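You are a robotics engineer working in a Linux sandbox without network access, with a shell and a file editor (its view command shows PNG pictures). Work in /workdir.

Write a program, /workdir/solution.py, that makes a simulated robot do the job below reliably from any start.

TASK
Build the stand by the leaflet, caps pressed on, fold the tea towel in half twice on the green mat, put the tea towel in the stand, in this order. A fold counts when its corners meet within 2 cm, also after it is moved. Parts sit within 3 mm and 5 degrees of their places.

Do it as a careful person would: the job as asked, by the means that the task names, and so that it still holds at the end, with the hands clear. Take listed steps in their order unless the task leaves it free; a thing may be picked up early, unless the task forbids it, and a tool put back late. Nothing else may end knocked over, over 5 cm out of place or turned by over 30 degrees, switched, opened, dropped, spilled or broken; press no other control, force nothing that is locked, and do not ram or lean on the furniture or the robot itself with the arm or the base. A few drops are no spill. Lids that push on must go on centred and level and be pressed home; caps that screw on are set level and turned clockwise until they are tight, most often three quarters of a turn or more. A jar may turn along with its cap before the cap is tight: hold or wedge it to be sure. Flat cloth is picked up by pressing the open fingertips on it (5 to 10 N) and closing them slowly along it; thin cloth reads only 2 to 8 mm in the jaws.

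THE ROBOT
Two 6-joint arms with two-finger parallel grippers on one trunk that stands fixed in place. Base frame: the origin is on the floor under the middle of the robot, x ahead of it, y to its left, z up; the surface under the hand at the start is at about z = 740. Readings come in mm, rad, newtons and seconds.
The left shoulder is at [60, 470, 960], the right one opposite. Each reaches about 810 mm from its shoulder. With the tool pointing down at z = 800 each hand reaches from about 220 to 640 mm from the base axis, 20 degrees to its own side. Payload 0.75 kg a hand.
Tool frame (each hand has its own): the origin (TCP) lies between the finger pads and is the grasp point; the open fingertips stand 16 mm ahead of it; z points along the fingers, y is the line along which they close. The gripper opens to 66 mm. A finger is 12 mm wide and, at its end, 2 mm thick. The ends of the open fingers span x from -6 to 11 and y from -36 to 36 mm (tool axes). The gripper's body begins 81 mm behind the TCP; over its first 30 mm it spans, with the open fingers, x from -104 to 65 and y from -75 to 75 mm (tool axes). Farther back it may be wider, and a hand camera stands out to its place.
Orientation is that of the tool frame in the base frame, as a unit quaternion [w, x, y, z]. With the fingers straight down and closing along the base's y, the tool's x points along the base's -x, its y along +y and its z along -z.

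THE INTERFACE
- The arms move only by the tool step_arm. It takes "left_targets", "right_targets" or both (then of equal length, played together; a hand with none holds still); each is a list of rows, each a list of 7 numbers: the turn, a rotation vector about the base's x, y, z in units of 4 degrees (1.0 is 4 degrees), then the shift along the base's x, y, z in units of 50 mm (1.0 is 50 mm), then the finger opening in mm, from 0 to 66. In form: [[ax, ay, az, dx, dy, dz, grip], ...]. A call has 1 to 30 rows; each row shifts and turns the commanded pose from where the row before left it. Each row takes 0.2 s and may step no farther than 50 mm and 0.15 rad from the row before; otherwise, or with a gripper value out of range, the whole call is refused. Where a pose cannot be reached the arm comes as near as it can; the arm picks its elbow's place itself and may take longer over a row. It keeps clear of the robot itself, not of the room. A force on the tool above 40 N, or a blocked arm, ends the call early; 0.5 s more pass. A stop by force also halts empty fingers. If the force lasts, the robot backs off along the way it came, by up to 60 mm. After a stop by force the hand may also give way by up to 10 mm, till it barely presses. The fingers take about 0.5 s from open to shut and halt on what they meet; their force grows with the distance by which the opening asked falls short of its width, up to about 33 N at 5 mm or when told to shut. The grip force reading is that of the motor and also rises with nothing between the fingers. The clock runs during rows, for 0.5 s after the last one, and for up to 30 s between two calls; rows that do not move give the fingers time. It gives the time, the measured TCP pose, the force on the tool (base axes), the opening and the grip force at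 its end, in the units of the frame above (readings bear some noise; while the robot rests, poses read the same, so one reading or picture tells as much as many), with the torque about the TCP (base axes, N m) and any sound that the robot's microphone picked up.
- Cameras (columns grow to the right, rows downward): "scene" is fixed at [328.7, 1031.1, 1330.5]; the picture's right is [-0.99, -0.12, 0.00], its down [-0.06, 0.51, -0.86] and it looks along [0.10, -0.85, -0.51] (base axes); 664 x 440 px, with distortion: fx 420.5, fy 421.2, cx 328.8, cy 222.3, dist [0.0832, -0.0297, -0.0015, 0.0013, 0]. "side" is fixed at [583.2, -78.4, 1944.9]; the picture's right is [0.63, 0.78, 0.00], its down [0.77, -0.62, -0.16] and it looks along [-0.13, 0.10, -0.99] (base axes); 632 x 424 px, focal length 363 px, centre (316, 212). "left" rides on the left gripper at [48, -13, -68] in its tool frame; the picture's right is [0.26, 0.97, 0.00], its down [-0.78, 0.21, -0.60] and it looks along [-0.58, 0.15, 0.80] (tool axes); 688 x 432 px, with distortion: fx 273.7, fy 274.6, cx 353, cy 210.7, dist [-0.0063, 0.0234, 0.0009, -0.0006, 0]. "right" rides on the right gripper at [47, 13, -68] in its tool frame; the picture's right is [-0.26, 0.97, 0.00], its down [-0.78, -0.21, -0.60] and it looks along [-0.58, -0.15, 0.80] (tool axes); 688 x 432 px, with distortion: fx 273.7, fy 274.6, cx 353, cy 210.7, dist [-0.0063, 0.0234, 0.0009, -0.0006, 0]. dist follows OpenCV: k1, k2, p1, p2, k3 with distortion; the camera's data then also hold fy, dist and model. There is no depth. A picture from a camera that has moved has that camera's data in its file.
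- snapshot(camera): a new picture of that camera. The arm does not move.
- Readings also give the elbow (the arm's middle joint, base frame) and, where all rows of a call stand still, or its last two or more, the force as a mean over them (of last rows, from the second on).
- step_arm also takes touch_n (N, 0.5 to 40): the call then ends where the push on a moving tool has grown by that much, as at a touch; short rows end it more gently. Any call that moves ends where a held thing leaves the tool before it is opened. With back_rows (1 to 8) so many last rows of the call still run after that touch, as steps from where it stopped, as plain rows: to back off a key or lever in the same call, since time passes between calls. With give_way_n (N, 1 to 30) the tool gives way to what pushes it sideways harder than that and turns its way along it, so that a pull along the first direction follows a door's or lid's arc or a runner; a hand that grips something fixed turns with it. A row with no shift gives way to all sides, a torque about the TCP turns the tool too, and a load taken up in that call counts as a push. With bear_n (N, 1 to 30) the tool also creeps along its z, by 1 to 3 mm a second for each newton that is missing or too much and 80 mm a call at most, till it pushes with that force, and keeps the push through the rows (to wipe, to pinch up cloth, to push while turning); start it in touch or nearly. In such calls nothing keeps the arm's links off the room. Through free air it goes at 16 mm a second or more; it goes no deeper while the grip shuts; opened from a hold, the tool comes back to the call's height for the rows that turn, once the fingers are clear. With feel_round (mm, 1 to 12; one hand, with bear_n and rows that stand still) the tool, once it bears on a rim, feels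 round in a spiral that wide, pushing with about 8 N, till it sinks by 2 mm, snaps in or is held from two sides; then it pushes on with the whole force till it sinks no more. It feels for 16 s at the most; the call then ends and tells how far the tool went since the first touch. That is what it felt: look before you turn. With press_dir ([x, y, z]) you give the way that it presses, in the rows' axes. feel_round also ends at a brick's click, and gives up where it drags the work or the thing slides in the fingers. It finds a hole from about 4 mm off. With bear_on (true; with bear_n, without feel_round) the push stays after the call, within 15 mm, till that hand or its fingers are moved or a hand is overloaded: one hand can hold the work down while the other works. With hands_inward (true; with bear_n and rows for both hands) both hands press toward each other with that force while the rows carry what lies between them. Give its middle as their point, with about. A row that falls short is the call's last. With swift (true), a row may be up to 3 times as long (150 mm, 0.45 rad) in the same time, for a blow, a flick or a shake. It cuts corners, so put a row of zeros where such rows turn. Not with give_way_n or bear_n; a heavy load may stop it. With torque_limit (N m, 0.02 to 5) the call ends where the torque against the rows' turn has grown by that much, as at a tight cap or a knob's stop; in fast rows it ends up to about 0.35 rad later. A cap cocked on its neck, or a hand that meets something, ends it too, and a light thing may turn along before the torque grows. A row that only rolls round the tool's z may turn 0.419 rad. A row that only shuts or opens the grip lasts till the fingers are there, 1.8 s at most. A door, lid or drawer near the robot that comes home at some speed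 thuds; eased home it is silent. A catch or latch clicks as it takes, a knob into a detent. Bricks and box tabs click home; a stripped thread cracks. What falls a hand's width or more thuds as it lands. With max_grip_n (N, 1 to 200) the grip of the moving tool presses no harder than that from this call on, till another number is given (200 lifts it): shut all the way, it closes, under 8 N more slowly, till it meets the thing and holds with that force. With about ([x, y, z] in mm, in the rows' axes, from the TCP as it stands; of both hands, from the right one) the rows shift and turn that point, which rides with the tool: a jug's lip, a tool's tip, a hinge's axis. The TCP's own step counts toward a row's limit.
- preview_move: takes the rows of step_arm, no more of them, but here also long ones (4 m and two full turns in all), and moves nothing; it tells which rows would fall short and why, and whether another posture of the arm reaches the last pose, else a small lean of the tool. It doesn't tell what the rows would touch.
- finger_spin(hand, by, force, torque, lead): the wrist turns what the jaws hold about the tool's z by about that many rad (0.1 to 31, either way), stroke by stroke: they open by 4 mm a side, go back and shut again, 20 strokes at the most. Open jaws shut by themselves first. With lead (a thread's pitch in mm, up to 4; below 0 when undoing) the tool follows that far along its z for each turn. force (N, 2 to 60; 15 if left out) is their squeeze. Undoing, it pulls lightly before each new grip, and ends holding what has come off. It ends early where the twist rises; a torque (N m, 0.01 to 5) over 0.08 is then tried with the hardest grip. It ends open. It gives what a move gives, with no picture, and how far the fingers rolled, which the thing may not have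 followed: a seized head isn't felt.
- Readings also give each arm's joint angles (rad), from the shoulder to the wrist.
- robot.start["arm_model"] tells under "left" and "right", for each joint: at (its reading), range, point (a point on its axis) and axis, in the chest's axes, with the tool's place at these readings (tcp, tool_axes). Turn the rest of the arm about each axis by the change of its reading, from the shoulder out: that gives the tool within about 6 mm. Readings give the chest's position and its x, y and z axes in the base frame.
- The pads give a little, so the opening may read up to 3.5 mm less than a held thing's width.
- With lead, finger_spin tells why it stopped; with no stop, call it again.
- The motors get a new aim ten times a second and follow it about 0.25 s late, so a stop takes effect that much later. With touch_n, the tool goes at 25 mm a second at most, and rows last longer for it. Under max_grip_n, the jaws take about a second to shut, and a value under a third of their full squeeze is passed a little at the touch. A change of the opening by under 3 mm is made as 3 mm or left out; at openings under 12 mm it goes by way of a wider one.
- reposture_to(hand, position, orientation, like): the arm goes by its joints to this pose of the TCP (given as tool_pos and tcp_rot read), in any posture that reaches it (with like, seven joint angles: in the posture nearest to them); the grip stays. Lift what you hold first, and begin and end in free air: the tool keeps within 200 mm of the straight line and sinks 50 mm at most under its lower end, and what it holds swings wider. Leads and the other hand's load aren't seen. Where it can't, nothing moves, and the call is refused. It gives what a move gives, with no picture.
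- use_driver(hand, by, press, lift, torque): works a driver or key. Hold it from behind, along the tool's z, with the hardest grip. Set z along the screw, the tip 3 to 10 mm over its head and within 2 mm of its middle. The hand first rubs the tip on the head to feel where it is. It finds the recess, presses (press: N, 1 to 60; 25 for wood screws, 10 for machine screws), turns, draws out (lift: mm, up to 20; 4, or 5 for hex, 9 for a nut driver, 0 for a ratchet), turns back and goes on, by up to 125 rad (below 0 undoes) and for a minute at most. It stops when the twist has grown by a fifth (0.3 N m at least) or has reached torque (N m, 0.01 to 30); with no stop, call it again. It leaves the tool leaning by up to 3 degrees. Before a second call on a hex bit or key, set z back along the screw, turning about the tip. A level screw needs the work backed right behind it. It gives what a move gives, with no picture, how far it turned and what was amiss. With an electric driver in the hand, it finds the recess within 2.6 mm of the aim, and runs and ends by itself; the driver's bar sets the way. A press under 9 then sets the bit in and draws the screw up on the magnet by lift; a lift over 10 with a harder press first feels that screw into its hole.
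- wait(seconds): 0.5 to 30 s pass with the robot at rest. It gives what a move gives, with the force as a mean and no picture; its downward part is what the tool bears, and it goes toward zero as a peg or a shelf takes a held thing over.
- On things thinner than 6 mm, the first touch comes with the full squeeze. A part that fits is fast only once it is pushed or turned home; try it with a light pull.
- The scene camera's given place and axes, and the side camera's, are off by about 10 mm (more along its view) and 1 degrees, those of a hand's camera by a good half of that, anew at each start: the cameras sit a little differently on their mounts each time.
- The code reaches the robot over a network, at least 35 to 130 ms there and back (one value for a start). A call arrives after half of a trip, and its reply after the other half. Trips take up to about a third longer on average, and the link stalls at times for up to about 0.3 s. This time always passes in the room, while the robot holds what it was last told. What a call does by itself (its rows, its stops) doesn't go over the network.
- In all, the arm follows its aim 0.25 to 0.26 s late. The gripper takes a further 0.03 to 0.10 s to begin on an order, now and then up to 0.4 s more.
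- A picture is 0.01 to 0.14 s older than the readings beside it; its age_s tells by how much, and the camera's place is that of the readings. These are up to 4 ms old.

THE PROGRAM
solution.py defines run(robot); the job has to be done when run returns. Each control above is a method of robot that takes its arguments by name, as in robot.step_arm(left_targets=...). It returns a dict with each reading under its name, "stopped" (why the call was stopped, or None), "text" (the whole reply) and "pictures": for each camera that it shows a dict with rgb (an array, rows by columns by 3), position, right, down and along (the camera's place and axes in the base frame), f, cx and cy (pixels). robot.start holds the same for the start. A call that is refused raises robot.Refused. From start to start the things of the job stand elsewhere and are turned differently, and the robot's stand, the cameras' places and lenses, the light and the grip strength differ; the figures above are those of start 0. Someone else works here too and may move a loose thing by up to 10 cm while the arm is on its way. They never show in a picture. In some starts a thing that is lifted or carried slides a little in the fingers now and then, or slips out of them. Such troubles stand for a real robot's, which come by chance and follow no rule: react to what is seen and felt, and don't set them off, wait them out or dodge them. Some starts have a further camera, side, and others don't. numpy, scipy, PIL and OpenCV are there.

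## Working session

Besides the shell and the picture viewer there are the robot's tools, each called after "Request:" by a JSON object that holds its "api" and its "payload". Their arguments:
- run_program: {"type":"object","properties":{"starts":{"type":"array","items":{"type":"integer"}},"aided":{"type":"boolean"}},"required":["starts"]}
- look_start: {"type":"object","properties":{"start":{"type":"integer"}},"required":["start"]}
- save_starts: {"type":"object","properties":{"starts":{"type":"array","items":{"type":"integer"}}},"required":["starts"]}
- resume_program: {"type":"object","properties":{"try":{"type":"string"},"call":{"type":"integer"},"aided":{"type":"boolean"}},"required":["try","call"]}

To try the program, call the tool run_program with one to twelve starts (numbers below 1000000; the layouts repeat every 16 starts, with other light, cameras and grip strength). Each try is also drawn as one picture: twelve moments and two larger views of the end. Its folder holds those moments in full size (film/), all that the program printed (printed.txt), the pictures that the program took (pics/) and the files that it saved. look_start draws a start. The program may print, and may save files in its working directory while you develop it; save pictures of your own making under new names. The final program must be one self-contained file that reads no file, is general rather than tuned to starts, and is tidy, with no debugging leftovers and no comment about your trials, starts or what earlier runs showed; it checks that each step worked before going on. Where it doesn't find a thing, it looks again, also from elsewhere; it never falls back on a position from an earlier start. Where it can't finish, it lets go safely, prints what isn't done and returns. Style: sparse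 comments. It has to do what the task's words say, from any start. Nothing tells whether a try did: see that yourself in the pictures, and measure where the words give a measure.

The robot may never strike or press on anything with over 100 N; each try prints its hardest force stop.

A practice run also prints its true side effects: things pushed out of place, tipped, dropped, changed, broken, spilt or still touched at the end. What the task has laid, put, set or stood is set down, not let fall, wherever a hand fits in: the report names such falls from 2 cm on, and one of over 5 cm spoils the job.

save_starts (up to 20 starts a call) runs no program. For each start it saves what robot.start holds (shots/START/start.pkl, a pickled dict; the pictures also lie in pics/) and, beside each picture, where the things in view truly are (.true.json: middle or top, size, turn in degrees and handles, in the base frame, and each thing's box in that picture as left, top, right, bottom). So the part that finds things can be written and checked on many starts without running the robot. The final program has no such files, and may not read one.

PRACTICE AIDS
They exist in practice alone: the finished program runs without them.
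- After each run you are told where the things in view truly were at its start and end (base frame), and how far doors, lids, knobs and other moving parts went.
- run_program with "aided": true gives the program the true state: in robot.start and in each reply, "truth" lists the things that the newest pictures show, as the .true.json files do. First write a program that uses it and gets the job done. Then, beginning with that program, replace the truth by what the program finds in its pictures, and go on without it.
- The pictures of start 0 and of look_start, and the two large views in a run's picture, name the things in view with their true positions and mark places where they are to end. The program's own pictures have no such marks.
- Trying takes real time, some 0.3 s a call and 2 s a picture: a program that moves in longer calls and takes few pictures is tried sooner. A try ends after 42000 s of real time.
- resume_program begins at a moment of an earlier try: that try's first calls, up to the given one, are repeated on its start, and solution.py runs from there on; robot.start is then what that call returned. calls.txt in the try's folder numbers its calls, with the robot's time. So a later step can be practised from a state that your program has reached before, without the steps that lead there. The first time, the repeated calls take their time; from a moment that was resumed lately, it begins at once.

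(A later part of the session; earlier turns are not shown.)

```bash
cd /workdir && cat src/e_find.py && sed -n 1,120p src/c_shot.py
```

```text
# ---------------------------------------------------------------- the parts and how they are found

SLAT_WIDTH, SLAT_HEIGHT, HOLE, HOLE_INSET = 18.0, 11.0, 4.85, 10.0
BASE, TRAY = TABLE + 12.0, TABLE + 9.0
DOWEL_X, DOWEL_Y, DOWEL, RED_TOP, WOOD_TOP = 130.0, 100.0, 3.95, 55.0, 67.0
CAP_HEIGHT, SIGN_TOP, SLATS_TOP = 19.0, 53.0, 44.0
MAT, TOWEL, STRIP, FOLDED = np.array([[170.0, 240.0], [140.0, 200.0], [70.0, 200.0], [70.0, 100.0]])
HALF_TURN = frame(axes=rz(np.pi))


class Bar:
    """A kind of slat. Its frame lies in the middle of its underside, with x along it."""

    def __init__(self, name, colour, length, sign=()):
        self.name, self.colour, self.length = name, colour, length
        self.span = length - 2 * HOLE_INSET
        self.block = np.array([[-length / 2, -SLAT_WIDTH / 2, 0], [length / 2, SLAT_WIDTH / 2, SLAT_HEIGHT]])
        self.holes = np.array([[side * self.span / 2, 0, SLAT_HEIGHT] for side in (-1, 1)])
        self.shape = Shape([self.block, *sign], rings=[(*hole, HOLE) for hole in self.holes])


LONG, SHORT = Bar('long slat', WOOD, 280.0), Bar('short slat', TEAL, 220.0)
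BOARD = Bar('price board', DARK, 220.0, [[[-80, -3.8, SLAT_HEIGHT], [80, 3.8, SIGN_TOP]]])


def discs(*profile):
    return np.concatenate([ring(0, 0, z, radius, np.arange(28) * np.pi / 14)[0] for z, radius in profile])


# The cap's frame lies in its middle, with z toward its head; the stub's lies in the top of a red dowel.
CAP = [discs((-9.5, 11), (4, 11)), discs((4, 11), (6.5, 12), (8.5, 11.3), (9.5, 9.3))]
STUB = [discs((SLATS_TOP - RED_TOP, DOWEL), (-1, DOWEL), (0, DOWEL - 0.8))]


def stand_shape(screens=()):
    """The stand's frame lies in the middle of the base's top, with x toward the wooden dowels."""
    rods = [(x, y, 0, WOOD_TOP if x > 0 else RED_TOP, DOWEL) for x in (-DOWEL_X, DOWEL_X) for y in (-DOWEL_Y, DOWEL_Y)]
    return Shape([[[-143, -113, -12], [143, 113, 0]]], rods, screens=screens)


def share_of(colour, points, shots):
    """Which share of the points has that colour, going by the pictures that see them."""
    seen = np.array([shot.colour_at(points) for shot in shots])
    return (seen == colour).sum(0).sum(-1) / np.maximum((seen > 0).sum(0).sum(-1), 1)


def best_rectangle(chart, merits, half_x, half_y, band, step):
    """The level pose (height zero) of the rectangle with the most merit just inside it and the least just outside.

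    Also gives the share of its outline that the merits bear out.
    """
    reach = int((np.hypot(half_x, half_y) + band) / chart.cell)
    x, y = np.meshgrid(*[np.arange(-reach, reach + 1) * chart.cell] * 2)
    peaks = []
    for turn in rad(np.arange(-90, 90, step)):
        c, s = np.cos(turn), np.sin(turn)
        out = np.maximum(np.abs(c * x + s * y) - half_x, np.abs(c * y - s * x) - half_y)
        mask = (-np.clip(2 * out / chart.cell, -1, 1) * (np.abs(out) < band)).astype(np.float32)
        merit = cv2.filter2D(merits.astype(np.float32), -1, mask, borderType=cv2.BORDER_CONSTANT) / np.abs(mask).sum()
        peaks.append((merit.max(), turn, chart.place(np.unravel_index(merit.argmax(), merit.shape)[::-1])))
    share, turn, spot = max(peaks, key=lambda peak: peak[0])
    return frame(at_height(spot, 0), rz(turn)), share


def find_holes(shot, chart, z):
    """Dark spots in wood or teal: (colour, place)."""
    holes, turns = [], np.arange(8) * np.pi / 4
    green = lookup(shot.smooth[..., 1] * shot.clear, chart.pixels(shot, z))
    around = np.sort([np.roll(green, (6.8 / chart.cell * toward(turn)[:2]).round().astype(int), (1, 0))
                      for turn in turns], axis=0)
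    depth = cv2.GaussianBlur(green, (0, 0), 2.2 / chart.cell) / (around[1:4].mean(0) + 1)
    lowest = (depth == cv2.erode(depth, np.ones((11, 11)))) & (depth < 0.9) & (around[0] > 0)
    for spot in chart.place(np.argwhere(lowest)[:, ::-1]):
        rim = shot.colour_at(ring(*spot, z, 7.0, turns)[0])
        if shot.colour_at([[*spot, z]])[0] not in (UNSEEN, RED):
            holes += [(colour, at_height(spot, z)) for colour in (WOOD, TEAL) if (rim == colour).sum() >= 5]
    return holes


def slat_guesses(shot, bar, holes):
    """Poses in which the bar might lie, going by two of the holes, or by one and the edges that run from it."""
    eye, line = shot.camera[:3, 3], np.linspace(12, bar.span - 40, 30)[:, None]
    for first, second in itertools.combinations(holes, 2):
        scale = bar.span / norm(second - first)
        middle = eye + scale * ((first + second) / 2 - eye) - SLAT_HEIGHT * UP
        if -8 < middle[2] - TABLE < 35 and share_of(bar.colour, first + line * unit(second - first), [shot]) > 0.6:
            yield frame(middle, rz(bearing(second - first)))
    axes = np.array([rz(turn) for turn in rad(np.arange(0, 360, 0.5))])
    for spot in holes:
        lanes = [spot + line * axes[:, None, :, 0] + side * axes[:, None, :, 1] for side in (-13, -5, 5, 13)]
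        shades = [lookup(shot.smooth * shot.clear[..., None], shot.project(lane)) for lane in lanes]
        seen = np.min(shades, axis=(0, 3)) > 0
        steps = [np.minimum(norm(a - b, axis=2) / (norm(a + b, axis=2) + 1), 0.08) for a, b in (shades[:2], shades[2:])]
        filled = np.minimum(share_of(bar.colour, lanes[1], [shot]), share_of(bar.colour, lanes[2], [shot]))
        best = (filled + (seen * sum(steps)).sum(1) / (seen.sum(1) + 3)).argmax()
        for level in (TABLE, TRAY) if filled[best] > 0.7 else ():
            hole = eye + (spot - eye) * (level + SLAT_HEIGHT - eye[2]) / (spot[2] - eye[2])
            yield frame(hole + bar.span / 2 * axes[best, :, 0] - SLAT_HEIGHT * UP, axes[best])


def find_slats(shots, low, high):
    """The slats that lie flat in a region: (bar, pose, merit), best first. One end may be covered."""
    chart, found = Chart(low, high, 1.0), []
    every = {shot: find_holes(shot, chart, TRAY + 7) for shot in shots}
    marks = {shot: shot.project([spot for _, spot in holes]) for shot, holes in every.items() if holes}
    for shot, holes in every.items():
        for bar in (LONG, SHORT):
            spine, spread = np.linspace(*bar.holes, 30), np.array([2, 2, 2, 0.1, 0.5, 1])
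            for guess in slat_guesses(shot, bar, [spot for colour, spot in holes if colour == bar.colour]):
                pose, support = fit(bar.shape, guess, [shot], spread)
                if support > 0.5 and len(shots) > 1:
                    pose, support = fit(bar.shape, pose, shots, spread)
                colours = np.array([other.colour_at(apply(pose, spine)) for other in shots])
                if support > 0.5 and (colours == bar.colour).any(0).sum() > 10:
                    matched = sum(any(norm(pixels - other.project(hole), axis=1).min() < 4 for other, pixels in marks.items())
                                  for hole in apply(pose, bar.holes))
                    found.append((bar, pose, support * np.sqrt(np.mean(colours.any(0))) * (0.6 + 0.2 * matched)))
    slats = []
    for bar, pose, merit in sorted(found, key=lambda slat: -slat[2]):
        if not any(lies_along(bar, pose, other, 14 if merit > 0.7 else 24) for _, other, _ in slats):
            slats.append((bar, pose, merit))
    return slats


def lies_along(bar, pose, other, within):
    ends = apply(inverse(other) @ pose, bar.holes)
    return abs(ends[:, 1].mean()) < within and abs(ends[:, 0].mean()) < bar.span / 2 and np.ptp(ends[:, 1]) < 50


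def find_board(shot, near):
    """The price board standing within reach of a pose, and its merit. Its lettering faces its own y."""
    grey = shot.smooth.max(2)
    dark = (grey < 0.42 * np.percentile(grey[shot.clear > 0], 90)) & (shot.colours == DARK)
    merits = (2.0 * cv2.morphologyEx(dark.astype(np.uint8), cv2.MORPH_CLOSE, np.ones((9, 9))) - 1) * shot.clear
    chart = Chart(near[:2, 3] - 250, near[:2, 3] + 250, 2.0)
    level = raised(best_rectangle(chart, lookup(merits, chart.pixels(shot, near[2, 3] + 15)), 108, 14, 14, 1.0)[0], near[2, 3])
    options = []
    for across in range(-15, 16, 3):
        pose = search(BOARD.shape, level @ frame([0, across, 0]), [shot], np.array([6, 1.5, 0, 0, 0, 1.5]), 1500)
        options.append(fit(BOARD.shape, pose, [shot], np.array([2, 2, 2, 0.1, 0.3, 1])))
    pose, support = max(options, key=lambda option: (merits * shot.cover(BOARD.shape.corners, option[0])).sum())
    side = np.sign(apply(inverse(pose), shot.camera[:3, 3])[1])
    face = apply(pose, [[x, 3.8 * side, z] for x in range(-70, 70, 2) for z in range(22, 44, 2)])
    shades = lookup(grey, shot.project(face))
    lettered = np.mean(shades > 1.6 * np.percentile(shades, 25)) > 0.06
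    say('   board', pose[:3, 3], support, float(np.mean(shades > 1.6 * np.percentile(shades, 25))))  #dev
    filled = merits[shot.cover(BOARD.shape.corners, pose) > 0].mean()
    return pose if lettered == (side > 0) else pose @ HALF_TURN, support * (filled > 0.6)


def squared(held):
    """The pose in the hand that the pads give a bar: midway between them and parallel to them."""
    along, across = unit(held[:3, 0] * [1, 0, 1]), np.sign(held[1, 1]) * np.array([0, 1, 0])
    return frame(held[:3, 3] * [1, 0, 1], np.c_[along, across, np.cross(along, across)])


def pivoted(held, angle):
    pads = np.array([1.0, 0.0, 11.0])
    return frame(pads, ry(angle)) @ shifted(held, -pads)


def pivot_in_hand(shot, bar, held):
    """How far a held bar has turned between the pads, going by its far hole or the edges of its sign."""
    if bar is BOARD:
        pose, _ = fit(bar.shape, shot.tool @ held, [shot], np.array([0.01, 0.1, 0.01, 0.01, 5, 0.01]))
        say('      pivot', float(deg(turn_of(inverse(shot.tool) @ pose @ inverse(held))[1])), _)  #dev
        return turn_of(inverse(shot.tool) @ pose @ inverse(held))[1]
    angles = rad(np.arange(-10, 10, 0.04))
    lanes = [[-np.sign(held[0, 0]) * (bar.span / 2 + x), np.sign(held[1, 1]) * y, SLAT_HEIGHT]
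             for x in range(-9, 10) for y in (-7, -4, -3, -2, -1, 0, 1)]
    pixels = shot.project([apply(shot.tool @ pivoted(held, angle), lanes) for angle in angles])
    colours = lookup(shot.smooth * shot.arm.tint, pixels).reshape(len(angles), 19, -1, 3)
    hole = colours[:, 6:13].mean(1)
    rim = np.minimum(np.minimum(colours[:, :4].mean(1), colours[:, 15:].mean(1)), hole[:, :1])
    # A finger, which has no colour, may hide a part of the hole.
    depth = (np.maximum(rim - hole, 0)[..., 1] * (np.ptp(rim, axis=2) > 20)).mean(1) / colours[..., 1].max()
    say('      pivot', float(deg(angles[depth.argmax()])), float(depth.max()))  #dev
    return angles[depth.argmax()] if depth.max() > 0.04 else 0.0


def find_stand(shots, mat, level, low, high):
    """The rough pose of the stand, built up to level, and whether its red dowels are where that puts them."""
    chart = Chart(low, high, 3.0)
    colours = chart.colours(shots, BASE + level / 2)
    merits = 1.0 * np.isin(colours, (PALE, TEAL)) - np.isin(colours, (WOOD, GREEN, RED))
    merits = np.where(on_mat(chart, mat, 25), -1, merits)
    pose = raised(best_rectangle(chart, merits, 143, 91 if level else 113, 20, 2.0)[0], BASE)
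    shape = stand_shape([[[-139, -109, 0], [139, 109, level]]] if level else ())
    pose = search(shape, pose, shots, np.array([10, 14, 0, 0, 0, 3]), 20000)
    pose, _ = fit(shape, pose, shots, np.array([3, 3, 2, 0.2, 0.2, 1]))
    shafts = [[-DOWEL_X, y, z] for y in (-DOWEL_Y, DOWEL_Y) for z in np.arange(level + 3, RED_TOP, 3)]
    pose = max((pose, pose @ HALF_TURN), key=lambda option: share_of(RED, apply(option, shafts), shots))
    return pose, share_of(RED, apply(pose, shafts), shots)


def solid_red(red, scale):
    """The parts of a red mask, at scale pixels to the mm, that are as broad as a cap; printed lines are not."""
    _, labels, stats, _ = cv2.connectedComponentsWithStats((~red).astype(np.uint8), connectivity=4)
    filled = (red | (stats[labels, cv2.CC_STAT_AREA] < 80 * scale ** 2)).astype(np.uint8)
    size = int(8 * scale) * 2 + 1
    core = cv2.morphologyEx(filled, cv2.MORPH_OPEN, cv2.getStructuringElement(cv2.MORPH_ELLIPSE, (size, size)))
    return filled & cv2.dilate(core, np.ones((int(scale) * 2 + 1,) * 2))


def find_caps(shots, low, high):
    """Rough places of the red blobs of a cap's size."""
    level, chart, caps = TRAY + 8, Chart(low, high, 1.0), []
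    for shot in shots:
        colours = lookup(shot.colours, chart.pixels(shot, level), cv2.INTER_NEAREST)
        _, _, stats, middles = cv2.connectedComponentsWithStats(solid_red(colours == RED, 1.0))
        for area, spot in zip(stats[1:, cv2.CC_STAT_AREA], chart.place(middles[1:])):
            if area < 1400:
                caps.append((norm(spot - shot.camera[:2, 3]), at_height(spot, level)))
    kept = []
    for _, spot in sorted(caps, key=lambda cap: cap[0]):
        if all(norm(spot - other) > 22 for other in kept):
            kept.append(spot)
    return kept


def red_near(shot, centre, reach):
    return (shot.colours == RED) & (shot.cover([discs((-reach, reach), (reach, reach))], frame(centre)) > 0)


def match(solids, pose, shots, blobs, steps):
    """Moves pose along x, y, z and about z until its outlines best cover the blobs; returns it and the overlap."""
    def overlap(pose):
        masks = [shot.cover(solids, pose) & shot.clear for shot in shots]
        both = sum(cv2.countNonZero(mask & blob) for mask, blob in zip(masks, blobs))
        return both / max(sum(map(cv2.countNonZero, masks + blobs)) - both, 1)

    blobs, best = [blob.astype(np.uint8) for blob in blobs], -1.0
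    moves = [move for move in np.r_[np.diag(steps), -np.diag(steps)] if move.any()]
    for share in (1, 0.5, 0.25, 0.1, 0.05):
        for _ in range(12):
            options = [frame(pose[:3, 3] + share * move[:3], rz(rad(share * move[3])) @ pose[:3, :3]) for move in moves]
            score, option = max(((overlap(option), option) for option in [pose] + options), key=lambda pair: pair[0])
            if score <= best:
                break
            best, pose = score, option
    return pose, best


def cap_pose(shots, spot):
    """The pose of the cap at spot, upright, on its side or on its head, and how well it fits."""
    blobs = [solid_red(red_near(shot, spot, 26), shot.lens[0, 0] / norm(spot - shot.camera[:3, 3])) for shot in shots]
    pose, overlap = match(CAP, frame(spot), shots, blobs, [3, 3, 3, 0])
    options = [match(CAP, frame(pose[:3, 3], axes), shots, blobs, [1, 1, 1, turn])
               for axes, turn in [(rx(np.pi), 0)] + [(rz(rad(turn)) @ ry(rad(86)), 15) for turn in range(0, 360, 60)]]
    other = max(options, key=lambda option: option[1])
    say('   cap', pose[:3, 3], overlap, np.array([option[1] for option in options]))  #dev
    return other if other[1] > overlap + 0.015 else (pose, overlap)


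def find_mat(shots):
    chart = Chart((200, -520), (780, 460), 4.0)
    colours = chart.colours(shots, TABLE)
    return raised(best_rectangle(chart, 1.0 * (colours == GREEN) - (colours == WOOD), *MAT, 20, 2.0)[0], CLOTH)


def on_mat(chart, mat, inset):
    return (np.abs(apply(inverse(mat), np.stack([chart.x, chart.y, 0 * chart.x], -1))[..., :2]) < MAT - inset).all(-1)


class ClothView:
    """Tells cloth from what it lies on in some pictures. Poses of cloth are level."""

    def __init__(self, shots, mat):
        self.shots, self.mat = shots, mat

    def merits(self, chart):
        colours = chart.colours(self.shots, CLOTH)
        cloth = np.isin(colours, (PALE, RED)) | on_mat(chart, self.mat, 6) & np.isin(colours, (WOOD, DARK))
        return np.select([cloth, colours == UNSEEN], [1, 0], -1).astype(np.float32)

    def whole(self, half):
        """The rectangle of cloth with these half sizes, x pointing away from the robot, and how well it fits."""
        chart = Chart((150, -480), (780, 460), 3.0)
        pose, share = best_rectangle(chart, self.merits(chart), *half, 24, 2.0)
        return raised(pose, CLOTH), share

    def corner(self, guess, side, legs, reach, turns=12):
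        """The corner near guess, where the edge that x points out of meets the one on the given side, and how clear it is.

        legs are the lengths of the two edges to go by.
        """
        size = max(legs) + 1.5 * reach + 10
        chart, peaks = Chart(guess[:2, 3] - size, guess[:2, 3] + size, 1.0), []
        merits = self.merits(chart)
        x, y = np.meshgrid(*[np.arange(-leg - reach - 6, reach + 7) for leg in legs[::-1]], indexing='ij')
        spots, near = np.stack([x + 0.5, side * (y + 0.5), 0 * x], -1), np.maximum(np.abs(x), np.abs(y)) <= reach
        for turn in rad(np.arange(-turns, turns + 1, 1.5)):
            pose = guess @ frame(axes=rz(turn))
            seen = lookup(merits, chart.cells(apply(pose, spots - [0.5, side * 0.5, 0])), cv2.INTER_NEAREST)
            shares = []
            for axis, leg in enumerate(legs):
                steps = np.mean([(np.roll(seen, k, axis) > 0) & (np.roll(seen, -1 - k, axis) < 0) for k in range(5)], axis=0)
                total = np.cumsum(steps, 1 - axis)
                shares.append((total - np.roll(total, leg, 1 - axis)) / leg)
            merit = np.sqrt(np.maximum(shares[0] * shares[1], 0)) * near
            peaks.append((merit.max(), pose @ frame(spots.reshape(-1, 3)[merit.argmax()])))
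        share, pose = max(peaks, key=lambda peak: peak[0])
        return pose, share


# ---------------------------------------------------------------- pictures

UNSEEN, DARK, RED, TEAL, GREEN, WOOD, PALE = range(7)
CREAM = np.array([1.04, 1.0, 0.89])
FINGER = (np.array([[8.5, 0, 16.5], [8.5, 2.5, 16.5], [-6.5, 0, 16], [-34, 8, -46], [-30, 10, -80],
                    [20, 24, -36], [16, 11, -21], [10, 60, -70]]),
          np.array([[17, 18, -29], [17, 45, -33], [14, 75, -44], [20, 10, -62], [10, 60, -70]]))


class Shot:
    """A picture of a hand camera, with the camera's calibrated pose."""

    def __init__(self, picture, arm):
        self.arm, self.opening = arm, arm.opening
        self.rgb = np.ascontiguousarray(picture['rgb'])
        self.lens = np.array([[picture['f'], 0, picture['cx']], [0, picture.get('fy', picture['f']), picture['cy']], [0, 0, 1]])
        self.dist = np.array(picture.get('dist', np.zeros(5)), float)
        self.read = arm.ik(camera_pose(picture) @ inverse(arm.mount))
        self.locate()
        self.smooth = cv2.GaussianBlur(self.rgb.astype(np.float32), (0, 0), 0.6)
        self.clear = self.beside_fingers()

    def locate(self):
        self.camera = self.arm.true_camera(self.read)
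        self.tool = self.arm.fk(self.read + self.arm.offsets(self.read))

    def beside_fingers(self):
        mask = np.ones(self.rgb.shape[:2], np.uint8)
        for hull, side in itertools.product(FINGER, (-1, 1)):
            local = apply(inverse(self.camera) @ self.tool, (hull + [0, self.opening / 2, 0]) * [1, side, 1])
            pixels = local[:, :2] / np.maximum(local[:, 2:], 2) * np.diag(self.lens)[:2] + self.lens[:2, 2]
            cv2.fillConvexPoly(mask, cv2.convexHull(pixels.round().astype(np.int32)), 0)
        return cv2.erode(mask, np.ones((5, 5)), borderValue=0)

    def cover(self, solids, pose):
        """The pixels that convex solids, each given by points on it, cover at pose."""
        mask = np.zeros_like(self.clear)
        for points in solids:
            points = apply(pose, points)
            ahead = points[(points - self.camera[:3, 3]) @ self.camera[:3, 2] > 10]
            if len(ahead):
                cv2.fillConvexPoly(mask, cv2.convexHull((8 * self.project(ahead)).round().astype(np.int32)), 1, shift=3)
        return mask

    def without(self, solids, pose):
        """The same picture with the pixels of those solids left out."""
        other = copy.copy(self)
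        other.clear = self.clear & (1 - cv2.dilate(self.cover(solids, pose), np.ones((15, 15))))
        other.__dict__.pop('colours', None)
        return other

    def colours(self):
        """The colour class of each pixel."""
        red, green, blue = np.moveaxis(self.smooth * self.arm.tint + 1, -1, 0)
        bright = green > 0.5 * np.percentile(green[self.clear > 0], 95)
        warm = np.log(red / blue)
        classes = np.select(
            [(red > 1.7 * green) & (red > 45), (red < 0.68 * green) & (blue > 0.87 * green) & (green > 30),
             (red < 0.72 * green) & (green > 30), (warm > 0.24) & (red > green) & (red > 60), bright & (red > 0.92 * green)],
            [RED, TEAL, GREEN, WOOD, PALE], DARK)
        return classes.astype(np.uint8) * self.clear

    def colour_at(self, points):
        return lookup(self.colours, self.project(points), cv2.INTER_NEAREST)

    def project(self, points):
        """Pixels of points in the base frame; far outside the picture for points beside or behind it."""
        local = (np.asarray(points, float) - self.camera[:3, 3]) @ self.camera[:3, :3]
        depth = np.maximum(local[..., 2], 1e-3)
        x, y = np.clip(local[..., 0] / depth, -3, 3), np.clip(local[..., 1] / depth, -3, 3)
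        k1, k2, p1, p2, k3 = self.dist
        r2 = np.minimum(x * x + y * y, 3.0)
        radial = 1 + r2 * (k1 + r2 * (k2 + r2 * k3))
        u = x * radial + 2 * p1 * x * y + p2 * (r2 + 2 * x * x)
        v = y * radial + p1 * (r2 + 2 * y * y) + 2 * p2 * x * y
        pixels = np.stack([u * self.lens[0, 0] + self.lens[0, 2], v * self.lens[1, 1] + self.lens[1, 2]], -1)
        return np.where(local[..., 2:] > 1, pixels, -1e4)

    def rays(self, pixels):
        flat = cv2.undistortPoints(np.asarray(pixels, float).reshape(-1, 1, 2), self.lens, self.dist)[:, 0]
        return np.c_[flat, np.ones(len(flat))] @ self.camera[:3, :3].T

    def on_plane(self, pixels, z):
        rays = self.rays(pixels)
        return self.camera[:3, 3] + rays * ((z - self.camera[2, 3]) / np.minimum(rays[:, 2:], -1e-3))


def lookup(image, pixels, smooth=cv2.INTER_LINEAR):
    """Values of an image at pixels of any shape; zero outside it."""
    grid = np.asarray(pixels, np.float32)
    flat = grid if grid.ndim == 3 else grid.reshape(-1, 1, 2)
    return cv2.remap(image, flat, None, smooth).reshape(grid.shape[:-1] + image.shape[2:])


class Chart:
    """A level grid of points, for seeing pictures as from straight above."""

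    def __init__(self, low, high, cell):
        self.low, self.cell = np.array(low[:2], float), cell
        self.x, self.y = np.meshgrid(np.arange(low[0], high[0], cell), np.arange(low[1], high[1], cell))

    def pixels(self, shot, z):
        return shot.project(np.stack([self.x, self.y, np.full_like(self.x, z)], -1))

    def colours(self, shots, z):
        """Colour classes at height z, each from the picture that sees the spot best."""
        classes, best = np.zeros(self.x.shape, np.uint8), np.full(self.x.shape, np.inf)
        for shot in shots:
            x, y, height = shot.camera[:3, 3] - z * UP
            seen = lookup(shot.colours, self.pixels(shot, z), cv2.INTER_NEAREST)
            cost = np.where(seen > 0, ((self.x - x) ** 2 + (self.y - y) ** 2 + height ** 2) / height, np.inf)
            classes, best = np.where(cost < best, seen, classes), np.minimum(cost, best)
        return classes

    def place(self, cells):
        return self.low + self.cell * np.asarray(cells, float)
```

```bash
cd /workdir && grep -l "STUB" runs/*/log.txt | tr '\n' ' '; for f in $(grep -l "STUB" runs/07[6-9]*/log.txt runs/033*/log.txt); do echo == $f; grep -A22 "STUB" $f | grep -E "STUB|touch|press|PROUD|CAPPED" | sed -E 's/ +/ /g' | sed -E 's/(press [0-9]+ \[[^]]*\]).*/\1/' | tr '\n' '|' | sed 's/STUB/\nSTUB/g'; echo; done; cat dev/things.py | head -30
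```

```text
runs/033_start12/log.txt runs/076_start22/log.txt runs/079_start22/log.txt runs/079_start28/log.txt == runs/076_start22/log.txt

STUB [-0.8 -0.5 0. ] 0.96 in hand [-0.5 -0.1 -0.03] 0.98| touch [-0.15 -0.03 1.2 ] [ 0.2 -0.1 1.8]| press 3 [-5.6 -0.24 -0.66]| press 5 [-5.82 -0.27 -0.04]| press 7 [-5.92 -0.26 -0.1 ]| press 10 [-5.92 -0.26 -0.1 ]| press 14 [-6.03 -0.33 -0.11]| press 18 [-13.58 -0.53 -5.05]| press 22 [-16.92 -0.66 -8.03]| press 2 [-14.21 0. -0.77]|
STUB [ 1. -0.7 0. ] 0.93 in hand [-0.8 -0.06 -0.05] 0.98| touch [-0.95 -0.28 0.23] [0.3 0.3 1.8]| press 3 [-5.92 0.15 -0.8 ]| press 5 [-5.99 0.04 -0.19]| press 7 [-5.99 0.07 -0.11]| press 10 [-6.37 0.17 -0.59]| press 14 [-7.33 0.13 -1.35]| press 18 [-7.36 0.16 -0.21]| press 22 [-10.74 -0.28 -3.8 ]| press 26 [-14.88 -0.55 -6.54]| press 2 [-13.22 0.8 -2.35]|
== runs/079_start22/log.txt

STUB [-0.5 -0.5 0. ] 0.95 in hand [-1.58 -0.03 -0.1 ] 0.97| touch [ 0.03 -0.38 0.88] [-0.6 -0.7 9.3]| press 3 [ 0.76 -0.13 -0.13]| press 5 [ 0.78 0.23 -1.5 ]| press 7 [-0.31 -0.32 -2.18]| press 10 [-1.05 0.04 -3.18]| press 14 [-0.85 0.27 -1.69]| press 18 [-0.3 0.19 -1.18]| press 22 [ 0.01 0.27 -1.8 ]| press 2 [ 0.28 0.3 -0.52]|
STUB [-0.7 0. 0. ] 0.94 in hand [0.24 0.09 0.02] 0.96| touch [-0.32 -0.29 0.08] [0.1 0.3 2.2]| press 3 [-0.33 -0.13 -0.4 ]| press 5 [-0.02 -0.31 -0.78]| press 7 [ 0.1 -0.28 -0.29]| press 10 [-0.3 -0.76 -2.7 ]| press 14 [-2.42 -2.66 -5.22]| press 18 [-1.91 -2.68 -2.02]| press 2 [-1.81 -2.58 -0. ]|
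== runs/079_start28/log.txt

STUB [-0.1 0.5 0. ] 0.91 in hand [ 0.01 -0.05 0. ] 0.97| touch [-0.21 0.02 -0.27] [1. 0. 1.8]| press 3 [-0.22 0.19 -0.6 ]| press 5 [-0.24 0.05 -0.31]| press 7 [-0.24 0.05 -0.1 ]| press 10 [-0.24 -0.04 -0.1 ]| press 14 [-0.65 -0.04 -0.68]| press 18 [-4.7 -0.02 -5.87]| press 22 [-6.68 -0.35 -6.43]| press 2 [-6.78 -0.35 -0.1 ]|
STUB [-0.4 0.1 0. ] 0.91 in hand [-0.84 0.71 -0.06] 0.97| touch [0.16 0.37 1. ] [-1.1 0. 5.6]| press 3 [ 0.37 -0.16 -0.01]| press 5 [ 0.57 -0.26 -0.22]| press 7 [ 0.67 -0.36 -0.1 ]| press 10 [-1.37 0.25 -5.26]| press 14 [-2. 0.33 -4.59]| press 18 [-1.48 -0.34 -1.52]| press 2 [-1.5 -0.37 -0.21]|CAPPED [-0.73 1.73 -5.93]| press 5 [-1.32 -0.35 0.3 ]| press 12 [-1.34 -0.48 -0.11]| press 20 [-1.22 -0.55 -0.19]| press 26 [-1.22 -0.74 -0.2 ]| press 30 [-1.22 -0.75 -0.2 ]|
== runs/033_start12/log.txt

STUB [ 0. -1.4 0. ] 0.88 in hand [-0.22 0.12 -0.02] 0.96| touch [ 0.2 -0.45 0.06] [1.2 0.4 2.2]| press 3 [-0.19 -0.22 -0.67]| press 6 [-0.19 0.09 -1.47]| press 10 [-3.77 1.68 -5.42]| press 14 [-3.59 1.46 -3.53]| press 18 [-3.51 0.84 -0.93]| press 22 [-3.11 0.83 -0.32]| press 26 [-3.71 1.34 -4.5 ]| press 26 [-3.92 0.95 -1.5 ]| shot 84 right pressed t 843.3 [ 346.98 -585.39 809.98]| press 3 [-3.94 1.4 0.49]|CAPPED [-3.26 0.69 -2.77]|
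STUB [0. 0.2 0. ] 0.93 in hand [ 0.32 -0.62 0.03] 0.96| touch [-0.46 0.03 -0.01] [ 2.1 -0.2 1.9]| press 3 [-0.85 0.33 -1.04]| press 6 [-0.83 0.89 -1.22]| press 10 [-1.96 0.27 -2.89]| press 14 [-4.7 -0.89 -4.18]| press 18 [-4.2 -0.82 -2.2 ]| press 22 [-3.91 -1.58 -2.62]| press 26 [-3.91 -1.51 -1.9 ]| press 26 [-4. -1.52 -1.3 ]| shot 148 right pressed t 933.8 [ 311.77 -387.4 810.06]| press 3 [-4.02 -1.66 0.5 ]|
import glob,json,numpy as np
def things(s):
    T={}
    for f in glob.glob(f'/workdir/shots/{s}/**/*.true.json',recursive=True):
        j=json.load(open(f))
        for t in (j if isinstance(j,list) else [v for v in j.values() if isinstance(v,list)][0]):
            T.setdefault(t['name'],{}).update(t)
    return T
```

```bash
cd /workdir/dev && python3 -c "
from things import *
for s in range(16):
    T=things(s)
    if s==0: print(list(T.keys())); print(T['tea towel'])
    b=[v for k,v in T.items() if 'base' in k or 'stand' in k][0]
    t=T['tea towel']; m=[v for k,v in T.items() if 'mat' in k][0]
    print(s, 'stand',b.get('middle') or b.get('top'), b.get('turn'), 'mat', m.get('middle') or m.get('top'), 'towel', np.round(np.array(t['own_corners'])[:,:3]).astype(int).tolist())
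" 2>&1 | cut -c1-330; ls ../shots/11/pics
```

```text
['stand', 'long slat', 'short slat', 'price board', 'dowel cap', 'tea towel', 'green mat']
{'name': 'tea towel', 'centre': [433.0, 32.0, 741.0], 'corners': [[262.0, -134.0, 733.0], [532.0, -190.0, 741.0], [599.0, 205.0, 741.0], [327.0, 261.0, 741.0]], 'top_z': 742.0, 'own_corners': [[327.0, 261.0, 741.0], [262.0, -134.0, 733.0], [532.0, -190.0, 741.0], [599.0, 205.0, 741.0]], 'lies_open': 1.0, 'box': [92, -20, 452, 24
0 stand [499.0, -344.0, 752.0] None mat [485.0, 30.0, 740.0] towel [[327, 261, 741], [262, -134, 733], [532, -190, 741], [599, 205, 741]]
1 stand [416.0, -447.0, 752.0] None mat [435.0, -70.0, 740.0] towel [[224, 101, 741], [339, -283, 741], [607, -213, 741], [492, 171, 740]]
2 stand [503.0, -452.0, 752.0] None mat [485.0, -70.0, 740.0] towel [[287, 60, 741], [418, -320, 741], [683, -240, 745], [553, 140, 741]]
3 stand [405.0, -316.0, 752.0] None mat [435.0, 30.0, 740.0] towel [[295, 304, 760], [210, -77, 705], [453, -162, 741], [559, 224, 741]]
4 stand [430.0, -313.0, 752.0] None mat [435.0, 30.0, 740.0] towel [[259, 263, 741], [296, -135, 741], [572, -121, 741], [535, 279, 741]]
5 stand [500.0, -488.0, 752.0] None mat [485.0, -120.0, 740.0] towel [[371, 160, 753], [257, -220, 727], [515, -311, 741], [633, 72, 741]]
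6 stand [431.0, -323.0, 752.0] None mat [435.0, 30.0, 740.0] towel [[247, 251, 741], [213, -147, 708], [467, -194, 741], [520, 204, 741]]
7 stand [449.0, -460.0, 752.0] None mat [435.0, -120.0, 740.0] towel [[320, 117, 741], [229, -273, 741], [496, -346, 741], [588, 44, 741]]
8 stand [429.0, -386.0, 752.0] None mat [435.0, -20.0, 740.0] towel [[208, 103, 737], [332, -279, 741], [599, -202, 741], [474, 179, 741]]
9 stand [501.0, -383.0, 752.0] None mat [485.0, -20.0, 740.0] towel [[364, 190, 741], [401, -208, 741], [677, -194, 741], [640, 206, 741]]
10 stand [441.0, -409.0, 752.0] None mat [435.0, -20.0, 740.0] towel [[251, 170, 741], [294, -228, 741], [570, -210, 741], [528, 189, 741]]
11 stand [446.0, -311.0, 752.0] None mat [435.0, 30.0, 740.0] towel [[274, 176, 741], [357, -210, 762], [629, -169, 741], [547, 223, 741]]
12 stand [481.0, -457.0, 752.0] None mat [485.0, -70.0, 740.0] towel [[408, 201, 757], [288, -178, 741], [550, -270, 741], [668, 111, 741]]
13 stand [410.0, -343.0, 752.0] None mat [435.0, 30.0, 740.0] towel [[233, 162, 741], [308, -231, 742], [582, -190, 741], [507, 205, 741]]
14 stand [426.0, -362.0, 752.0] None mat [435.0, -20.0, 740.0] towel [[313, 266, 750], [246, -128, 741], [517, -184, 741], [583, 211, 741]]
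15 stand [499.0, -368.0, 752.0] None mat [485.0, 30.0, 740.0] towel [[366, 214, 741], [316, -185, 741], [590, -229, 741], [640, 169, 741]]
000_left.json
000_left.png
000_left.true.json
000_right.json
000_right.png
000_right.true.json
000_scene.json
000_scene.png
000_scene.true.json
000_side.json
000_side.png
000_side.true.json
```

```bash
cd /workdir && cp src/h_towel.py dev/h_towel_107.py && python3 - <<'EOF'
exec(open('dev/ed.py').read())
fn='src/h_towel.py'
between(fn, "    def stow(self):", None, '''    def find_folded(self):
        """Brings the folded towel's pose up to date: x points to its open side and y to its open end."""
        shots = [self.look(self.right, self.folded[:3, 3] + [x, 0, 0], 0.3, 340, 12, 8, 'folded') for x in (-70, 70)]
        pose, share = self.cloth(shots).whole(FOLDED)
        say('FOLDED', pose[:3, 3], float(deg(bearing(pose[:, 0]))), float(share), 'moved', (inverse(self.folded) @ pose)[:2, 3])  #dev
        if share < 0.4:
            raise Trouble('the folded towel was not found')
        self.folded = pose if pose[:3, 0] @ self.folded[:3, 0] > 0 else pose @ HALF_TURN

    def steer(self, arm, end):
        """Presses the open fingertips on the folded towel and takes it to another level pose."""
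        start, spot = self.folded, [-20, -35, 4]
        turn = wrap(bearing(end[:, 0]) - bearing(start[:, 0]))
        heading = arm.natural_heading(apply(start, spot)) - 0.2
        stops = [(apply(blend(start, end, share), spot), heading + 1.12 * share * turn) for share in np.linspace(0, 1, 5)]
        pitch = max(rad(10), *(least_pitch(arm, *stop) for stop in stops))
        poses, push = [tip_pose(*stop, pitch) for stop in stops], {arm: -P['twist'] * UP}
        self.travel(arm, raised(poses[0], 70), raised(poses[0], 16), opening=OPEN)
        self.move(arm, poses[0], speed=30)
        self.move_together({arm: poses[:1] * 2}, speed=0, push=push)
        self.folded = end
        self.move_together({arm: poses[1:]}, speed=60, push=push)
        arm.goal = arm.pose
        self.move(arm, raised(arm.pose, 15), leaned(arm, raised(arm.pose, 120)), speed=80)

    def take_closed_corner(self, arm):
        """Sweeps the corner where both folds meet together from its two sides."""
        corner = self.folded @ frame([*-FOLDED, 0]) @ HALF_TURN
        shot = self.look(arm, apply(corner, [-25, -25, 0]), bearing(corner[:, 0]) + 0.8, 230, 13, 12, 'closed')
        corner, share = self.cloth([shot]).corner(corner, 1, (90, 70), 40, 18)
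        say('CLOSED', corner[:3, 3], float(deg(bearing(-corner[:, 0]))), float(share), 'moved', apply(inverse(self.folded), corner[:3, 3])[:2] + FOLDED)  #dev
        if share < 0.35:
            raise Trouble('the closed corner of the towel is not where it was')
        corner = corner @ frame(axes=rz(np.pi / 4))
        pose, push = tip_pose(apply(corner, [-P['bite'], 0, 0]), bearing(corner[:, 0])), {arm: -8 * UP}
        self.travel(arm, raised(pose, 50), raised(pose, 18), opening=OPEN)
        self.settle(arm, within=1.5)
        self.move(arm, raised(pose, 2), speed=30)
        self.move_together({arm: [pose] * 3}, speed=0, push=push)
        self.move_together({arm: [pose] * 27}, speed=0, grips={arm: 0}, push=push, max_grip_n=P['squeeze3'])
        self.jaws(arm, 0, 2)
        say('SCOOP3', np.r_[arm.opening, arm.force, tips(arm) - apply(arm.goal, TIP * UP)]); peek(self, 'stow')  #dev
        self.move(arm, raised(pose, 15), speed=60)
        if arm.opening < 1:
            raise Trouble(f'the {arm.name} hand missed the towel')
        self.move(arm, shifted(pose, 11 * corner[:3, 0] + 80 * UP), speed=60)

    def stow(self):
        """Draws the towel by its closed corner over the left wall and round into the far right corner of the stand."""
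        self.measure_stand()
        arm, ahead = self.right, bearing(self.stand[:, 0])
        way = np.pi / 2 + 0.7 * max(ahead, 0)
        self.find_folded()
        self.steer(arm, frame(at_height(apply(self.stand, [-5, DOWEL_Y, 0]) + 190 * toward(way), CLOTH), rz(way - rad(55))))
        peek(self, 'steered')  #dev
        self.take_closed_corner(arm)
        first = heading_of(arm.goal)
        turn = wrap(ahead - np.pi / 4 - first)
        watch(self, self.left, apply(self.stand, [-10, 130, 20]), -1.2, 400, 45)  #dev
        self.move(arm, *[tip_pose(apply(self.stand, stop), first + share * turn, rad(5)) for *stop, share in P['stops']], speed=60)
        peek(self, 'stow')  #dev
        self.move_together({arm: [raised(arm.goal, 1)] * 8}, speed=0, grips={arm: 50})
        self.move(arm, raised(arm.goal, 110), speed=80)
        peek(self, 'stowed'); self.watcher = None; self.rest(self.left)  #dev
        self.look(arm, self.stand[:3, 3], ahead + 1.3, 330, 14, 8, 'stowed')  #dev
        self.look(arm, self.stand[:3, 3], ahead - 0.2, 330, 14, 8, 'stowed')  #dev
        self.rest(arm)
''')
between(fn, "P = dict(", "PINCH = 48", '''P = dict(aside=12, ahead=18, roll=15, rate=2.4, outside=6, slide=4, taut=7, scoop2=64, hem2=50, reach=275, low=9, across2=8, roll2=0, pin=8,  #dev
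         lanes=((0, -108, 10), (-20, -85, 7), (20, -85, 7)), lag=0, tilt2=0.8, force2=10, twist=12, squeeze=14, squeeze3=200, bite=21,  #dev
         stops=((-15, 110, 90, 0), (-25, 20, 90, 0.18), (-15, -55, 85, 0.55), (35, -75, 65, 0.82), (80, -60, 35, 1), (82, -52, 8, 1)))  #dev
''')
sub(fn,
 ("edge = edge @ frame([-2, 3, 0])", "edge = edge @ frame([-1, 0, 0])"),
 ("""        corner = towel @ frame([TOWEL[0], arm.side * TOWEL[1], 0])
        shot = self.look(arm, apply(corner, [-25, -arm.side * 25, 0]), 0, 210, 13, 12, 'corner')
        corner, share = self.cloth([shot]).corner(corner, arm.side, (50, 50), 40)
        say('CORNER', arm.name, corner[:3, 3], float(deg(bearing(corner[:, 0]))), float(share))  #dev
        if share < 0.6:
            raise Trouble('a corner of the towel is not where it was')
""", """        guess = towel @ frame([TOWEL[0], arm.side * TOWEL[1], 0])
        for distance, reach in ((210, 40), (280, 70)):
            shot = self.look(arm, apply(guess, [-25, -arm.side * 25, 0]), 0, distance, 13, 12, 'corner')
            corner, share = self.cloth([shot]).corner(guess, arm.side, (50, 50), reach)
            say('CORNER', arm.name, corner[:3, 3], float(deg(bearing(corner[:, 0]))), float(share))  #dev
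            if share > 0.6:
                break
        if share < 0.4:
            raise Trouble('a corner of the towel is not where it was')
"""),
 ("""        self.open_end = far
        checkpoint(self, 'laid')  #dev
        self.smooth()

    def smooth(self):
        \"\"\"The right hand holds the fold down while the left one strokes the hem flat.\"\"\"
        far, heading = self.open_end, bearing(self.open_end[:, 0])
""", """        self.folded = far @ frame([-FOLDED[1], 0, 0], rz(-np.pi / 2))
        self.smooth(far)

    def smooth(self, far):
        \"\"\"The right hand holds the fold down while the left one strokes the hem flat.\"\"\"
        heading = bearing(far[:, 0])
"""),
 ("""                return towel
            self.slide(towel, home, spots)
""", """                return towel
            overlap = 135 - apply(inverse(self.stand) @ towel, [[x, -TOWEL[1], 0] for x in (-TOWEL[0], TOWEL[0])])[:, 1].min()
            self.slide([towel, shifted(towel, max(overlap, 0) * self.stand[:3, 1]), home], spots)
"""),
 ("""    def slide(self, start, end, spots):
        \"\"\"Presses the fingertips on spots of the towel, {arm: spot}, and takes it, taut, from one level pose to another.\"\"\"
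        middle = np.mean(list(spots.values()), axis=0)

        def poses(height, *shares):
            return {arm: [over(arm, apply(blend(start, end, share), spot + P['taut'] * (share > 0) * unit(spot - middle)) + height * UP, 0)
                          for share in shares] for arm, spot in spots.items()}

        for arm in spots:
            self.travel(arm, *poses(45, 0)[arm], *poses(14, 0)[arm], opening=0)
        self.move_together(poses(2, 0), speed=30)
        self.move_together(poses(2, 0.05, 0.25, 0.5, 0.75, 1), speed=50, push=dict.fromkeys(spots, -P['slide'] * UP))
""", """    def slide(self, stops, spots):
        \"\"\"Presses the fingertips on spots of the towel, {arm: spot}, and takes it, taut, through three level poses.\"\"\"
        start, between, end = stops

        def poses(height, stretch, *places):
            return {arm: [over(arm, apply(place, spot + [0, arm.side * stretch, height]), 0) for place in places]
                    for arm, spot in spots.items()}

        for arm in spots:
            self.travel(arm, *poses(45, 0, start)[arm], *poses(14, 0, start)[arm], opening=0)
        self.move_together(poses(2, 0, start), speed=30)
        self.move_together(poses(2, P['taut'], start, *[blend(between, end, share) for share in np.linspace(0, 1, 5)]),
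                           speed=50, push=dict.fromkeys(spots, -P['slide'] * UP))
"""),
)
fn='src/g_build.py'
between(fn, "    def set_cap(self, seat):", "    def cap_on(", '''    def over_dowel(self, seat, held):
        """The tool's pose in which the held cap stands on top of that seat's dowel."""
        arm = self.right
        for again in (False, True):
            if again:
                self.measure_stand()
            top = apply(self.stand, at_height(seat, RED_TOP))
            heading = arm.natural_heading(top)
            shot = self.look(arm, top, heading, 125, 14, 10, 'stub')
            stub, overlap = match(STUB, frame(top), [shot], [red_near(shot, top - 5 * UP, 12)], [2, 2, 0, 0])
            if overlap > 0.7:
                break
        cap = shot.tool @ held
        seen, covers = match(CAP, cap, [shot], [red_near(shot, cap[:3, 3], 15)], [1, 1, 0, 0])
        say('STUB', stub[:3, 3] - top, overlap, 'in hand', (inverse(cap) @ seen)[:3, 3], covers)  #dev
        if overlap < 0.7 or covers < 0.8 or norm((seen - cap)[:3, 3]) > 1.6:
            raise Trouble('a cap or its dowel is not where it was')
        return frame(stub[:3, 3] + CAP_HEIGHT / 2 * UP, rz(heading - arm.side * CAMERA_TURN)) @ inverse(held)

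    def set_cap(self, seat):
        """Fetches a cap and starts it on its dowel. It is only let go once it has sunk."""
        arm = self.right
        held = self.take_upright_cap(arm, self.measure_cap(arm, self.pass_cap()))
        for _ in range(4):
            aim = self.over_dowel(seat, held) @ frame(PECKS[-self.misses % len(PECKS)] / 2)
            self.move(arm, raised(aim, 22))
            bias = self.home_in(arm, raised(aim, 4), within=0.3)
            self.sink(arm, [raised(arm.goal, -4)], bias, 1.0)
            say('   touch', (arm.pose - aim)[:3, 3], arm.force)  #dev
            self.press(arm, [3, 5, 7, 9, *range(11, min(12 + self.misses, 20), 2)], aim[2, 3] - 6)
            say('CAPSUNK', self.misses, (arm.pose - aim)[:3, 3])  #dev
            if arm.pose[2, 3] < aim[2, 3] - 3:
                self.press(arm, [13, 16], aim[2, 3] - 7)
                self.press(arm, [2], 0)
                self.let_go(arm)
                return
            self.misses += 1
            self.move(arm, raised(arm.goal, 30), speed=60)
        raise Trouble('a cap does not go on its dowel')

''')
sub(fn,
 ("""        arm = self.right
        if not self.troubled or self.cap_on(seat) is None:
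""", """        arm, self.misses = self.right, self.misses * self.troubled
        if not self.troubled or self.cap_on(seat) is None:
"""),
 ("        self.troubled = False\n", "        self.troubled, self.misses = False, 0\n"),
)
EOF
grep -h -E "HELD|pivot|PECK|SLID|SEAT" $(ls -d runs/079_start25 runs/079_start28 runs/079_start22 runs/076_start22 | sed 's/$/\/log.txt/') | grep -B3 -A3 -E "price|pivot [-0-9.]+ 0\.[3-9]" | sed -E 's/ +/ /g' | cut -c1-150 | head -70
```

```text
HELD [-1.62 0.17 20.12] 0.25 [0.13 0. ] 0.8334991
 pivot 0.08 0.53
 pivot 0.16 0.68
 pivot -0.24 0.62
PECK long slat [-0.5 0. 0. ] [-6.67 -7.62] [-0.06 -0.37 4.43 -0.07 -0.48 5.49] [ 0.21 -0.39 -6.66 0.21 -0.6 -7.62]
SEAT [-0.56 -1.14] [1.8 0.2 2.8] [ 0.62 -0.42 -0.85]
HELD [-1.2 0.27 18.54] -0.32 [ 0.2 -0. ] 0.72604626
 pivot 0.32 0.53
 pivot 0.2 0.64
 pivot 0.84 0.59
PECK long slat [-0.5 0. 0. ] [-7.52 -6.39] [1.03 0.5 5.51 1.03 0.6 5.22] [-0.08 -0.56 -7.52 -0.08 -0.08 -6.4 ]
SEAT [-1.02 0.34] [-2.9 -2.6 8.3] [ 1.76 0.26 -0.34]
HELD [-1.4 0.24 19.19] -0.2 [ 0.19 -0. ] 0.74835116
 pivot 0.48 0.54
 pivot 0.28 0.32
 pivot 0.28 0.29
PECK short slat [-0.5 0. 0. ] [-4. -4.99] [ 0.36 -0.13 4.16 0.36 0.01 3.64] [ 0.46 -1.11 -4. 0.46 -0.69 -4.99]
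SEAT [-0.91 -0.13] [-3.3 -1.5 3.4] [ 0.43 -1.71 -0.52]
HELD [-1.15 0.25 18.6 ] -0.02 [-0.03 0. ] 0.9704897
 pivot 0.16 0.51
 pivot 0.08 0.3
 pivot 0.04 0.34
PECK short slat [-0.5 0. 0. ] [-6.68 -7.38] [-0.24 -0.67 5.79 -0.24 -0.4 5.11] [ 0.49 -0.79 -6.68 0.49 -0.71 -7.38]
SEAT [-0.1 0.19] [-2.2 -1.5 17.6] [-0.62 -1.2 0.05]
HELD [-1.06 0.12 20.05] -0.25 [ 0.15 -0. ] 0.84656
 pivot 0.04 0.56
 pivot 0.12 0.65
 pivot 0.08 0.64
PECK long slat [-0.5 0. 0. ] [-5.48 -4.93] [ 0.32 0.34 4.12 0.32 -0.09 5.53] [ 0.26 0.41 -5.47 0.26 -0.17 -4.93]
SEAT [-0.84 -0.83] [0.5 0. 2.4] [ 0.83 0.41 -0.84]
HELD [-3.27 0.16 16.17] -0.3 [-0.24 0. ] 0.82469064
 pivot -0.04 0.56
 pivot -0.12 0.63
 pivot -0.12 0.62
PECK long slat [-0.5 0. 0. ] [-7.03 -5.98] [-0.26 -0.04 4.87 -0.27 -0.18 6.19] [-0.93 0.77 -6.99 -0.93 0.99 -5.94]
SEAT [-0.1 -1.11] [ 1.9 -0.4 4.9] [-1.92 0.59 -0.61]
HELD [-0.76 0.29 20.02] -0.21 [ 0.14 -0. ] 0.7280542
 pivot 0.4 0.51
 pivot 0.24 0.32
 pivot 0.24 0.3
PECK short slat [-0.5 0. 0. ] [-6.39 -8.28] [-0.28 0.3 6.32 -0.29 -0.27 5.18] [-0.74 0.01 -6.39 -0.75 -0.49 -8.28]
SEAT [ 0.2 -0.03] [-2.3 -1.1 4.4] [ 0.21 -0.02 0.08]
HELD [-2.8 0.25 18.47] -0.38 [ 0.01 -0. ] 0.84671706
 pivot 0.36 0.51
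 pivot 0.24 0.31
 pivot 0.2 0.27
PECK short slat [-0.5 0. 0. ] [-6.73 -5. ] [0.36 0.45 2.71 0.36 0.69 3.58] [ 0.3 0.9 -6.73 0.29 -0.01 -5. ]
SEAT [0.64 0.33] [ 0.9 -0.3 0.6] [0.9 0.94 0.49]
HELD [-5.6 -0.19 47.2 ] -0.04 [-0.16 -0. ] 0.7011786
 pivot 0.02 0.6901607
 pivot -0.61 0.6238451
 pivot -0.25 0.60149926
PECK price board [-0.5 0. 0. ] [-8.88 -6.87] [ 0.33 0.23 6.12 0.33 -0.38 7.06] [ 0.36 0.55 -8.88 0.35 -0.21 -6.87]
SEAT [-0.44 -0.55] [ 0.1 -0.6 2.9] [ 0.68 0.22 -0.5 ]
HELD [-2.33 0.17 20.1 ] 0.06 [-0.32 -0. ] 0.8040179
 pivot 0.04 0.38
 pivot 0.16 0.23
 pivot -1.56 0.22
PECK long slat 0 [ 2.76 -2.11] -1.6 [ 0.79 -0.54 0.79 -0.55] [ 0.82 0.73 0.8 -2.05] [-0.8 0.3 2. ]
--
PECK long slat 0 [ -5.36 -10.75] -1.72 [ 0.79 -0.54 0.79 -0.55] [-0.18 -0.06 -0.18 -0.46] [0. 0.3 1.2]
SEAT [-0.57 -0.61] [1. 0. 3.] [-0.01 0.4 -0.59]
HELD [-1.89 0.3 18.88] 0.03 [0.14 0. ] 0.7282796
 pivot 0.08 0.35
 pivot -0.04 0.21
 pivot -0.4 0.24
PECK long slat 0 [ 4.41 -5.77] -0.48 [ 0.59 -0.65 0.58 0.65] [-0.59 -0.98 -0.59 -0.34] [-0.6 -0.3 0.4]
--
SEAT [-0.07 0.02] [-2.7 -1.7 4.9] [-1.21 0.71 -0.03]
HELD [-3.13 0.14 17.81] -0.13 [ 0.49 -0. ] 0.6034607
```

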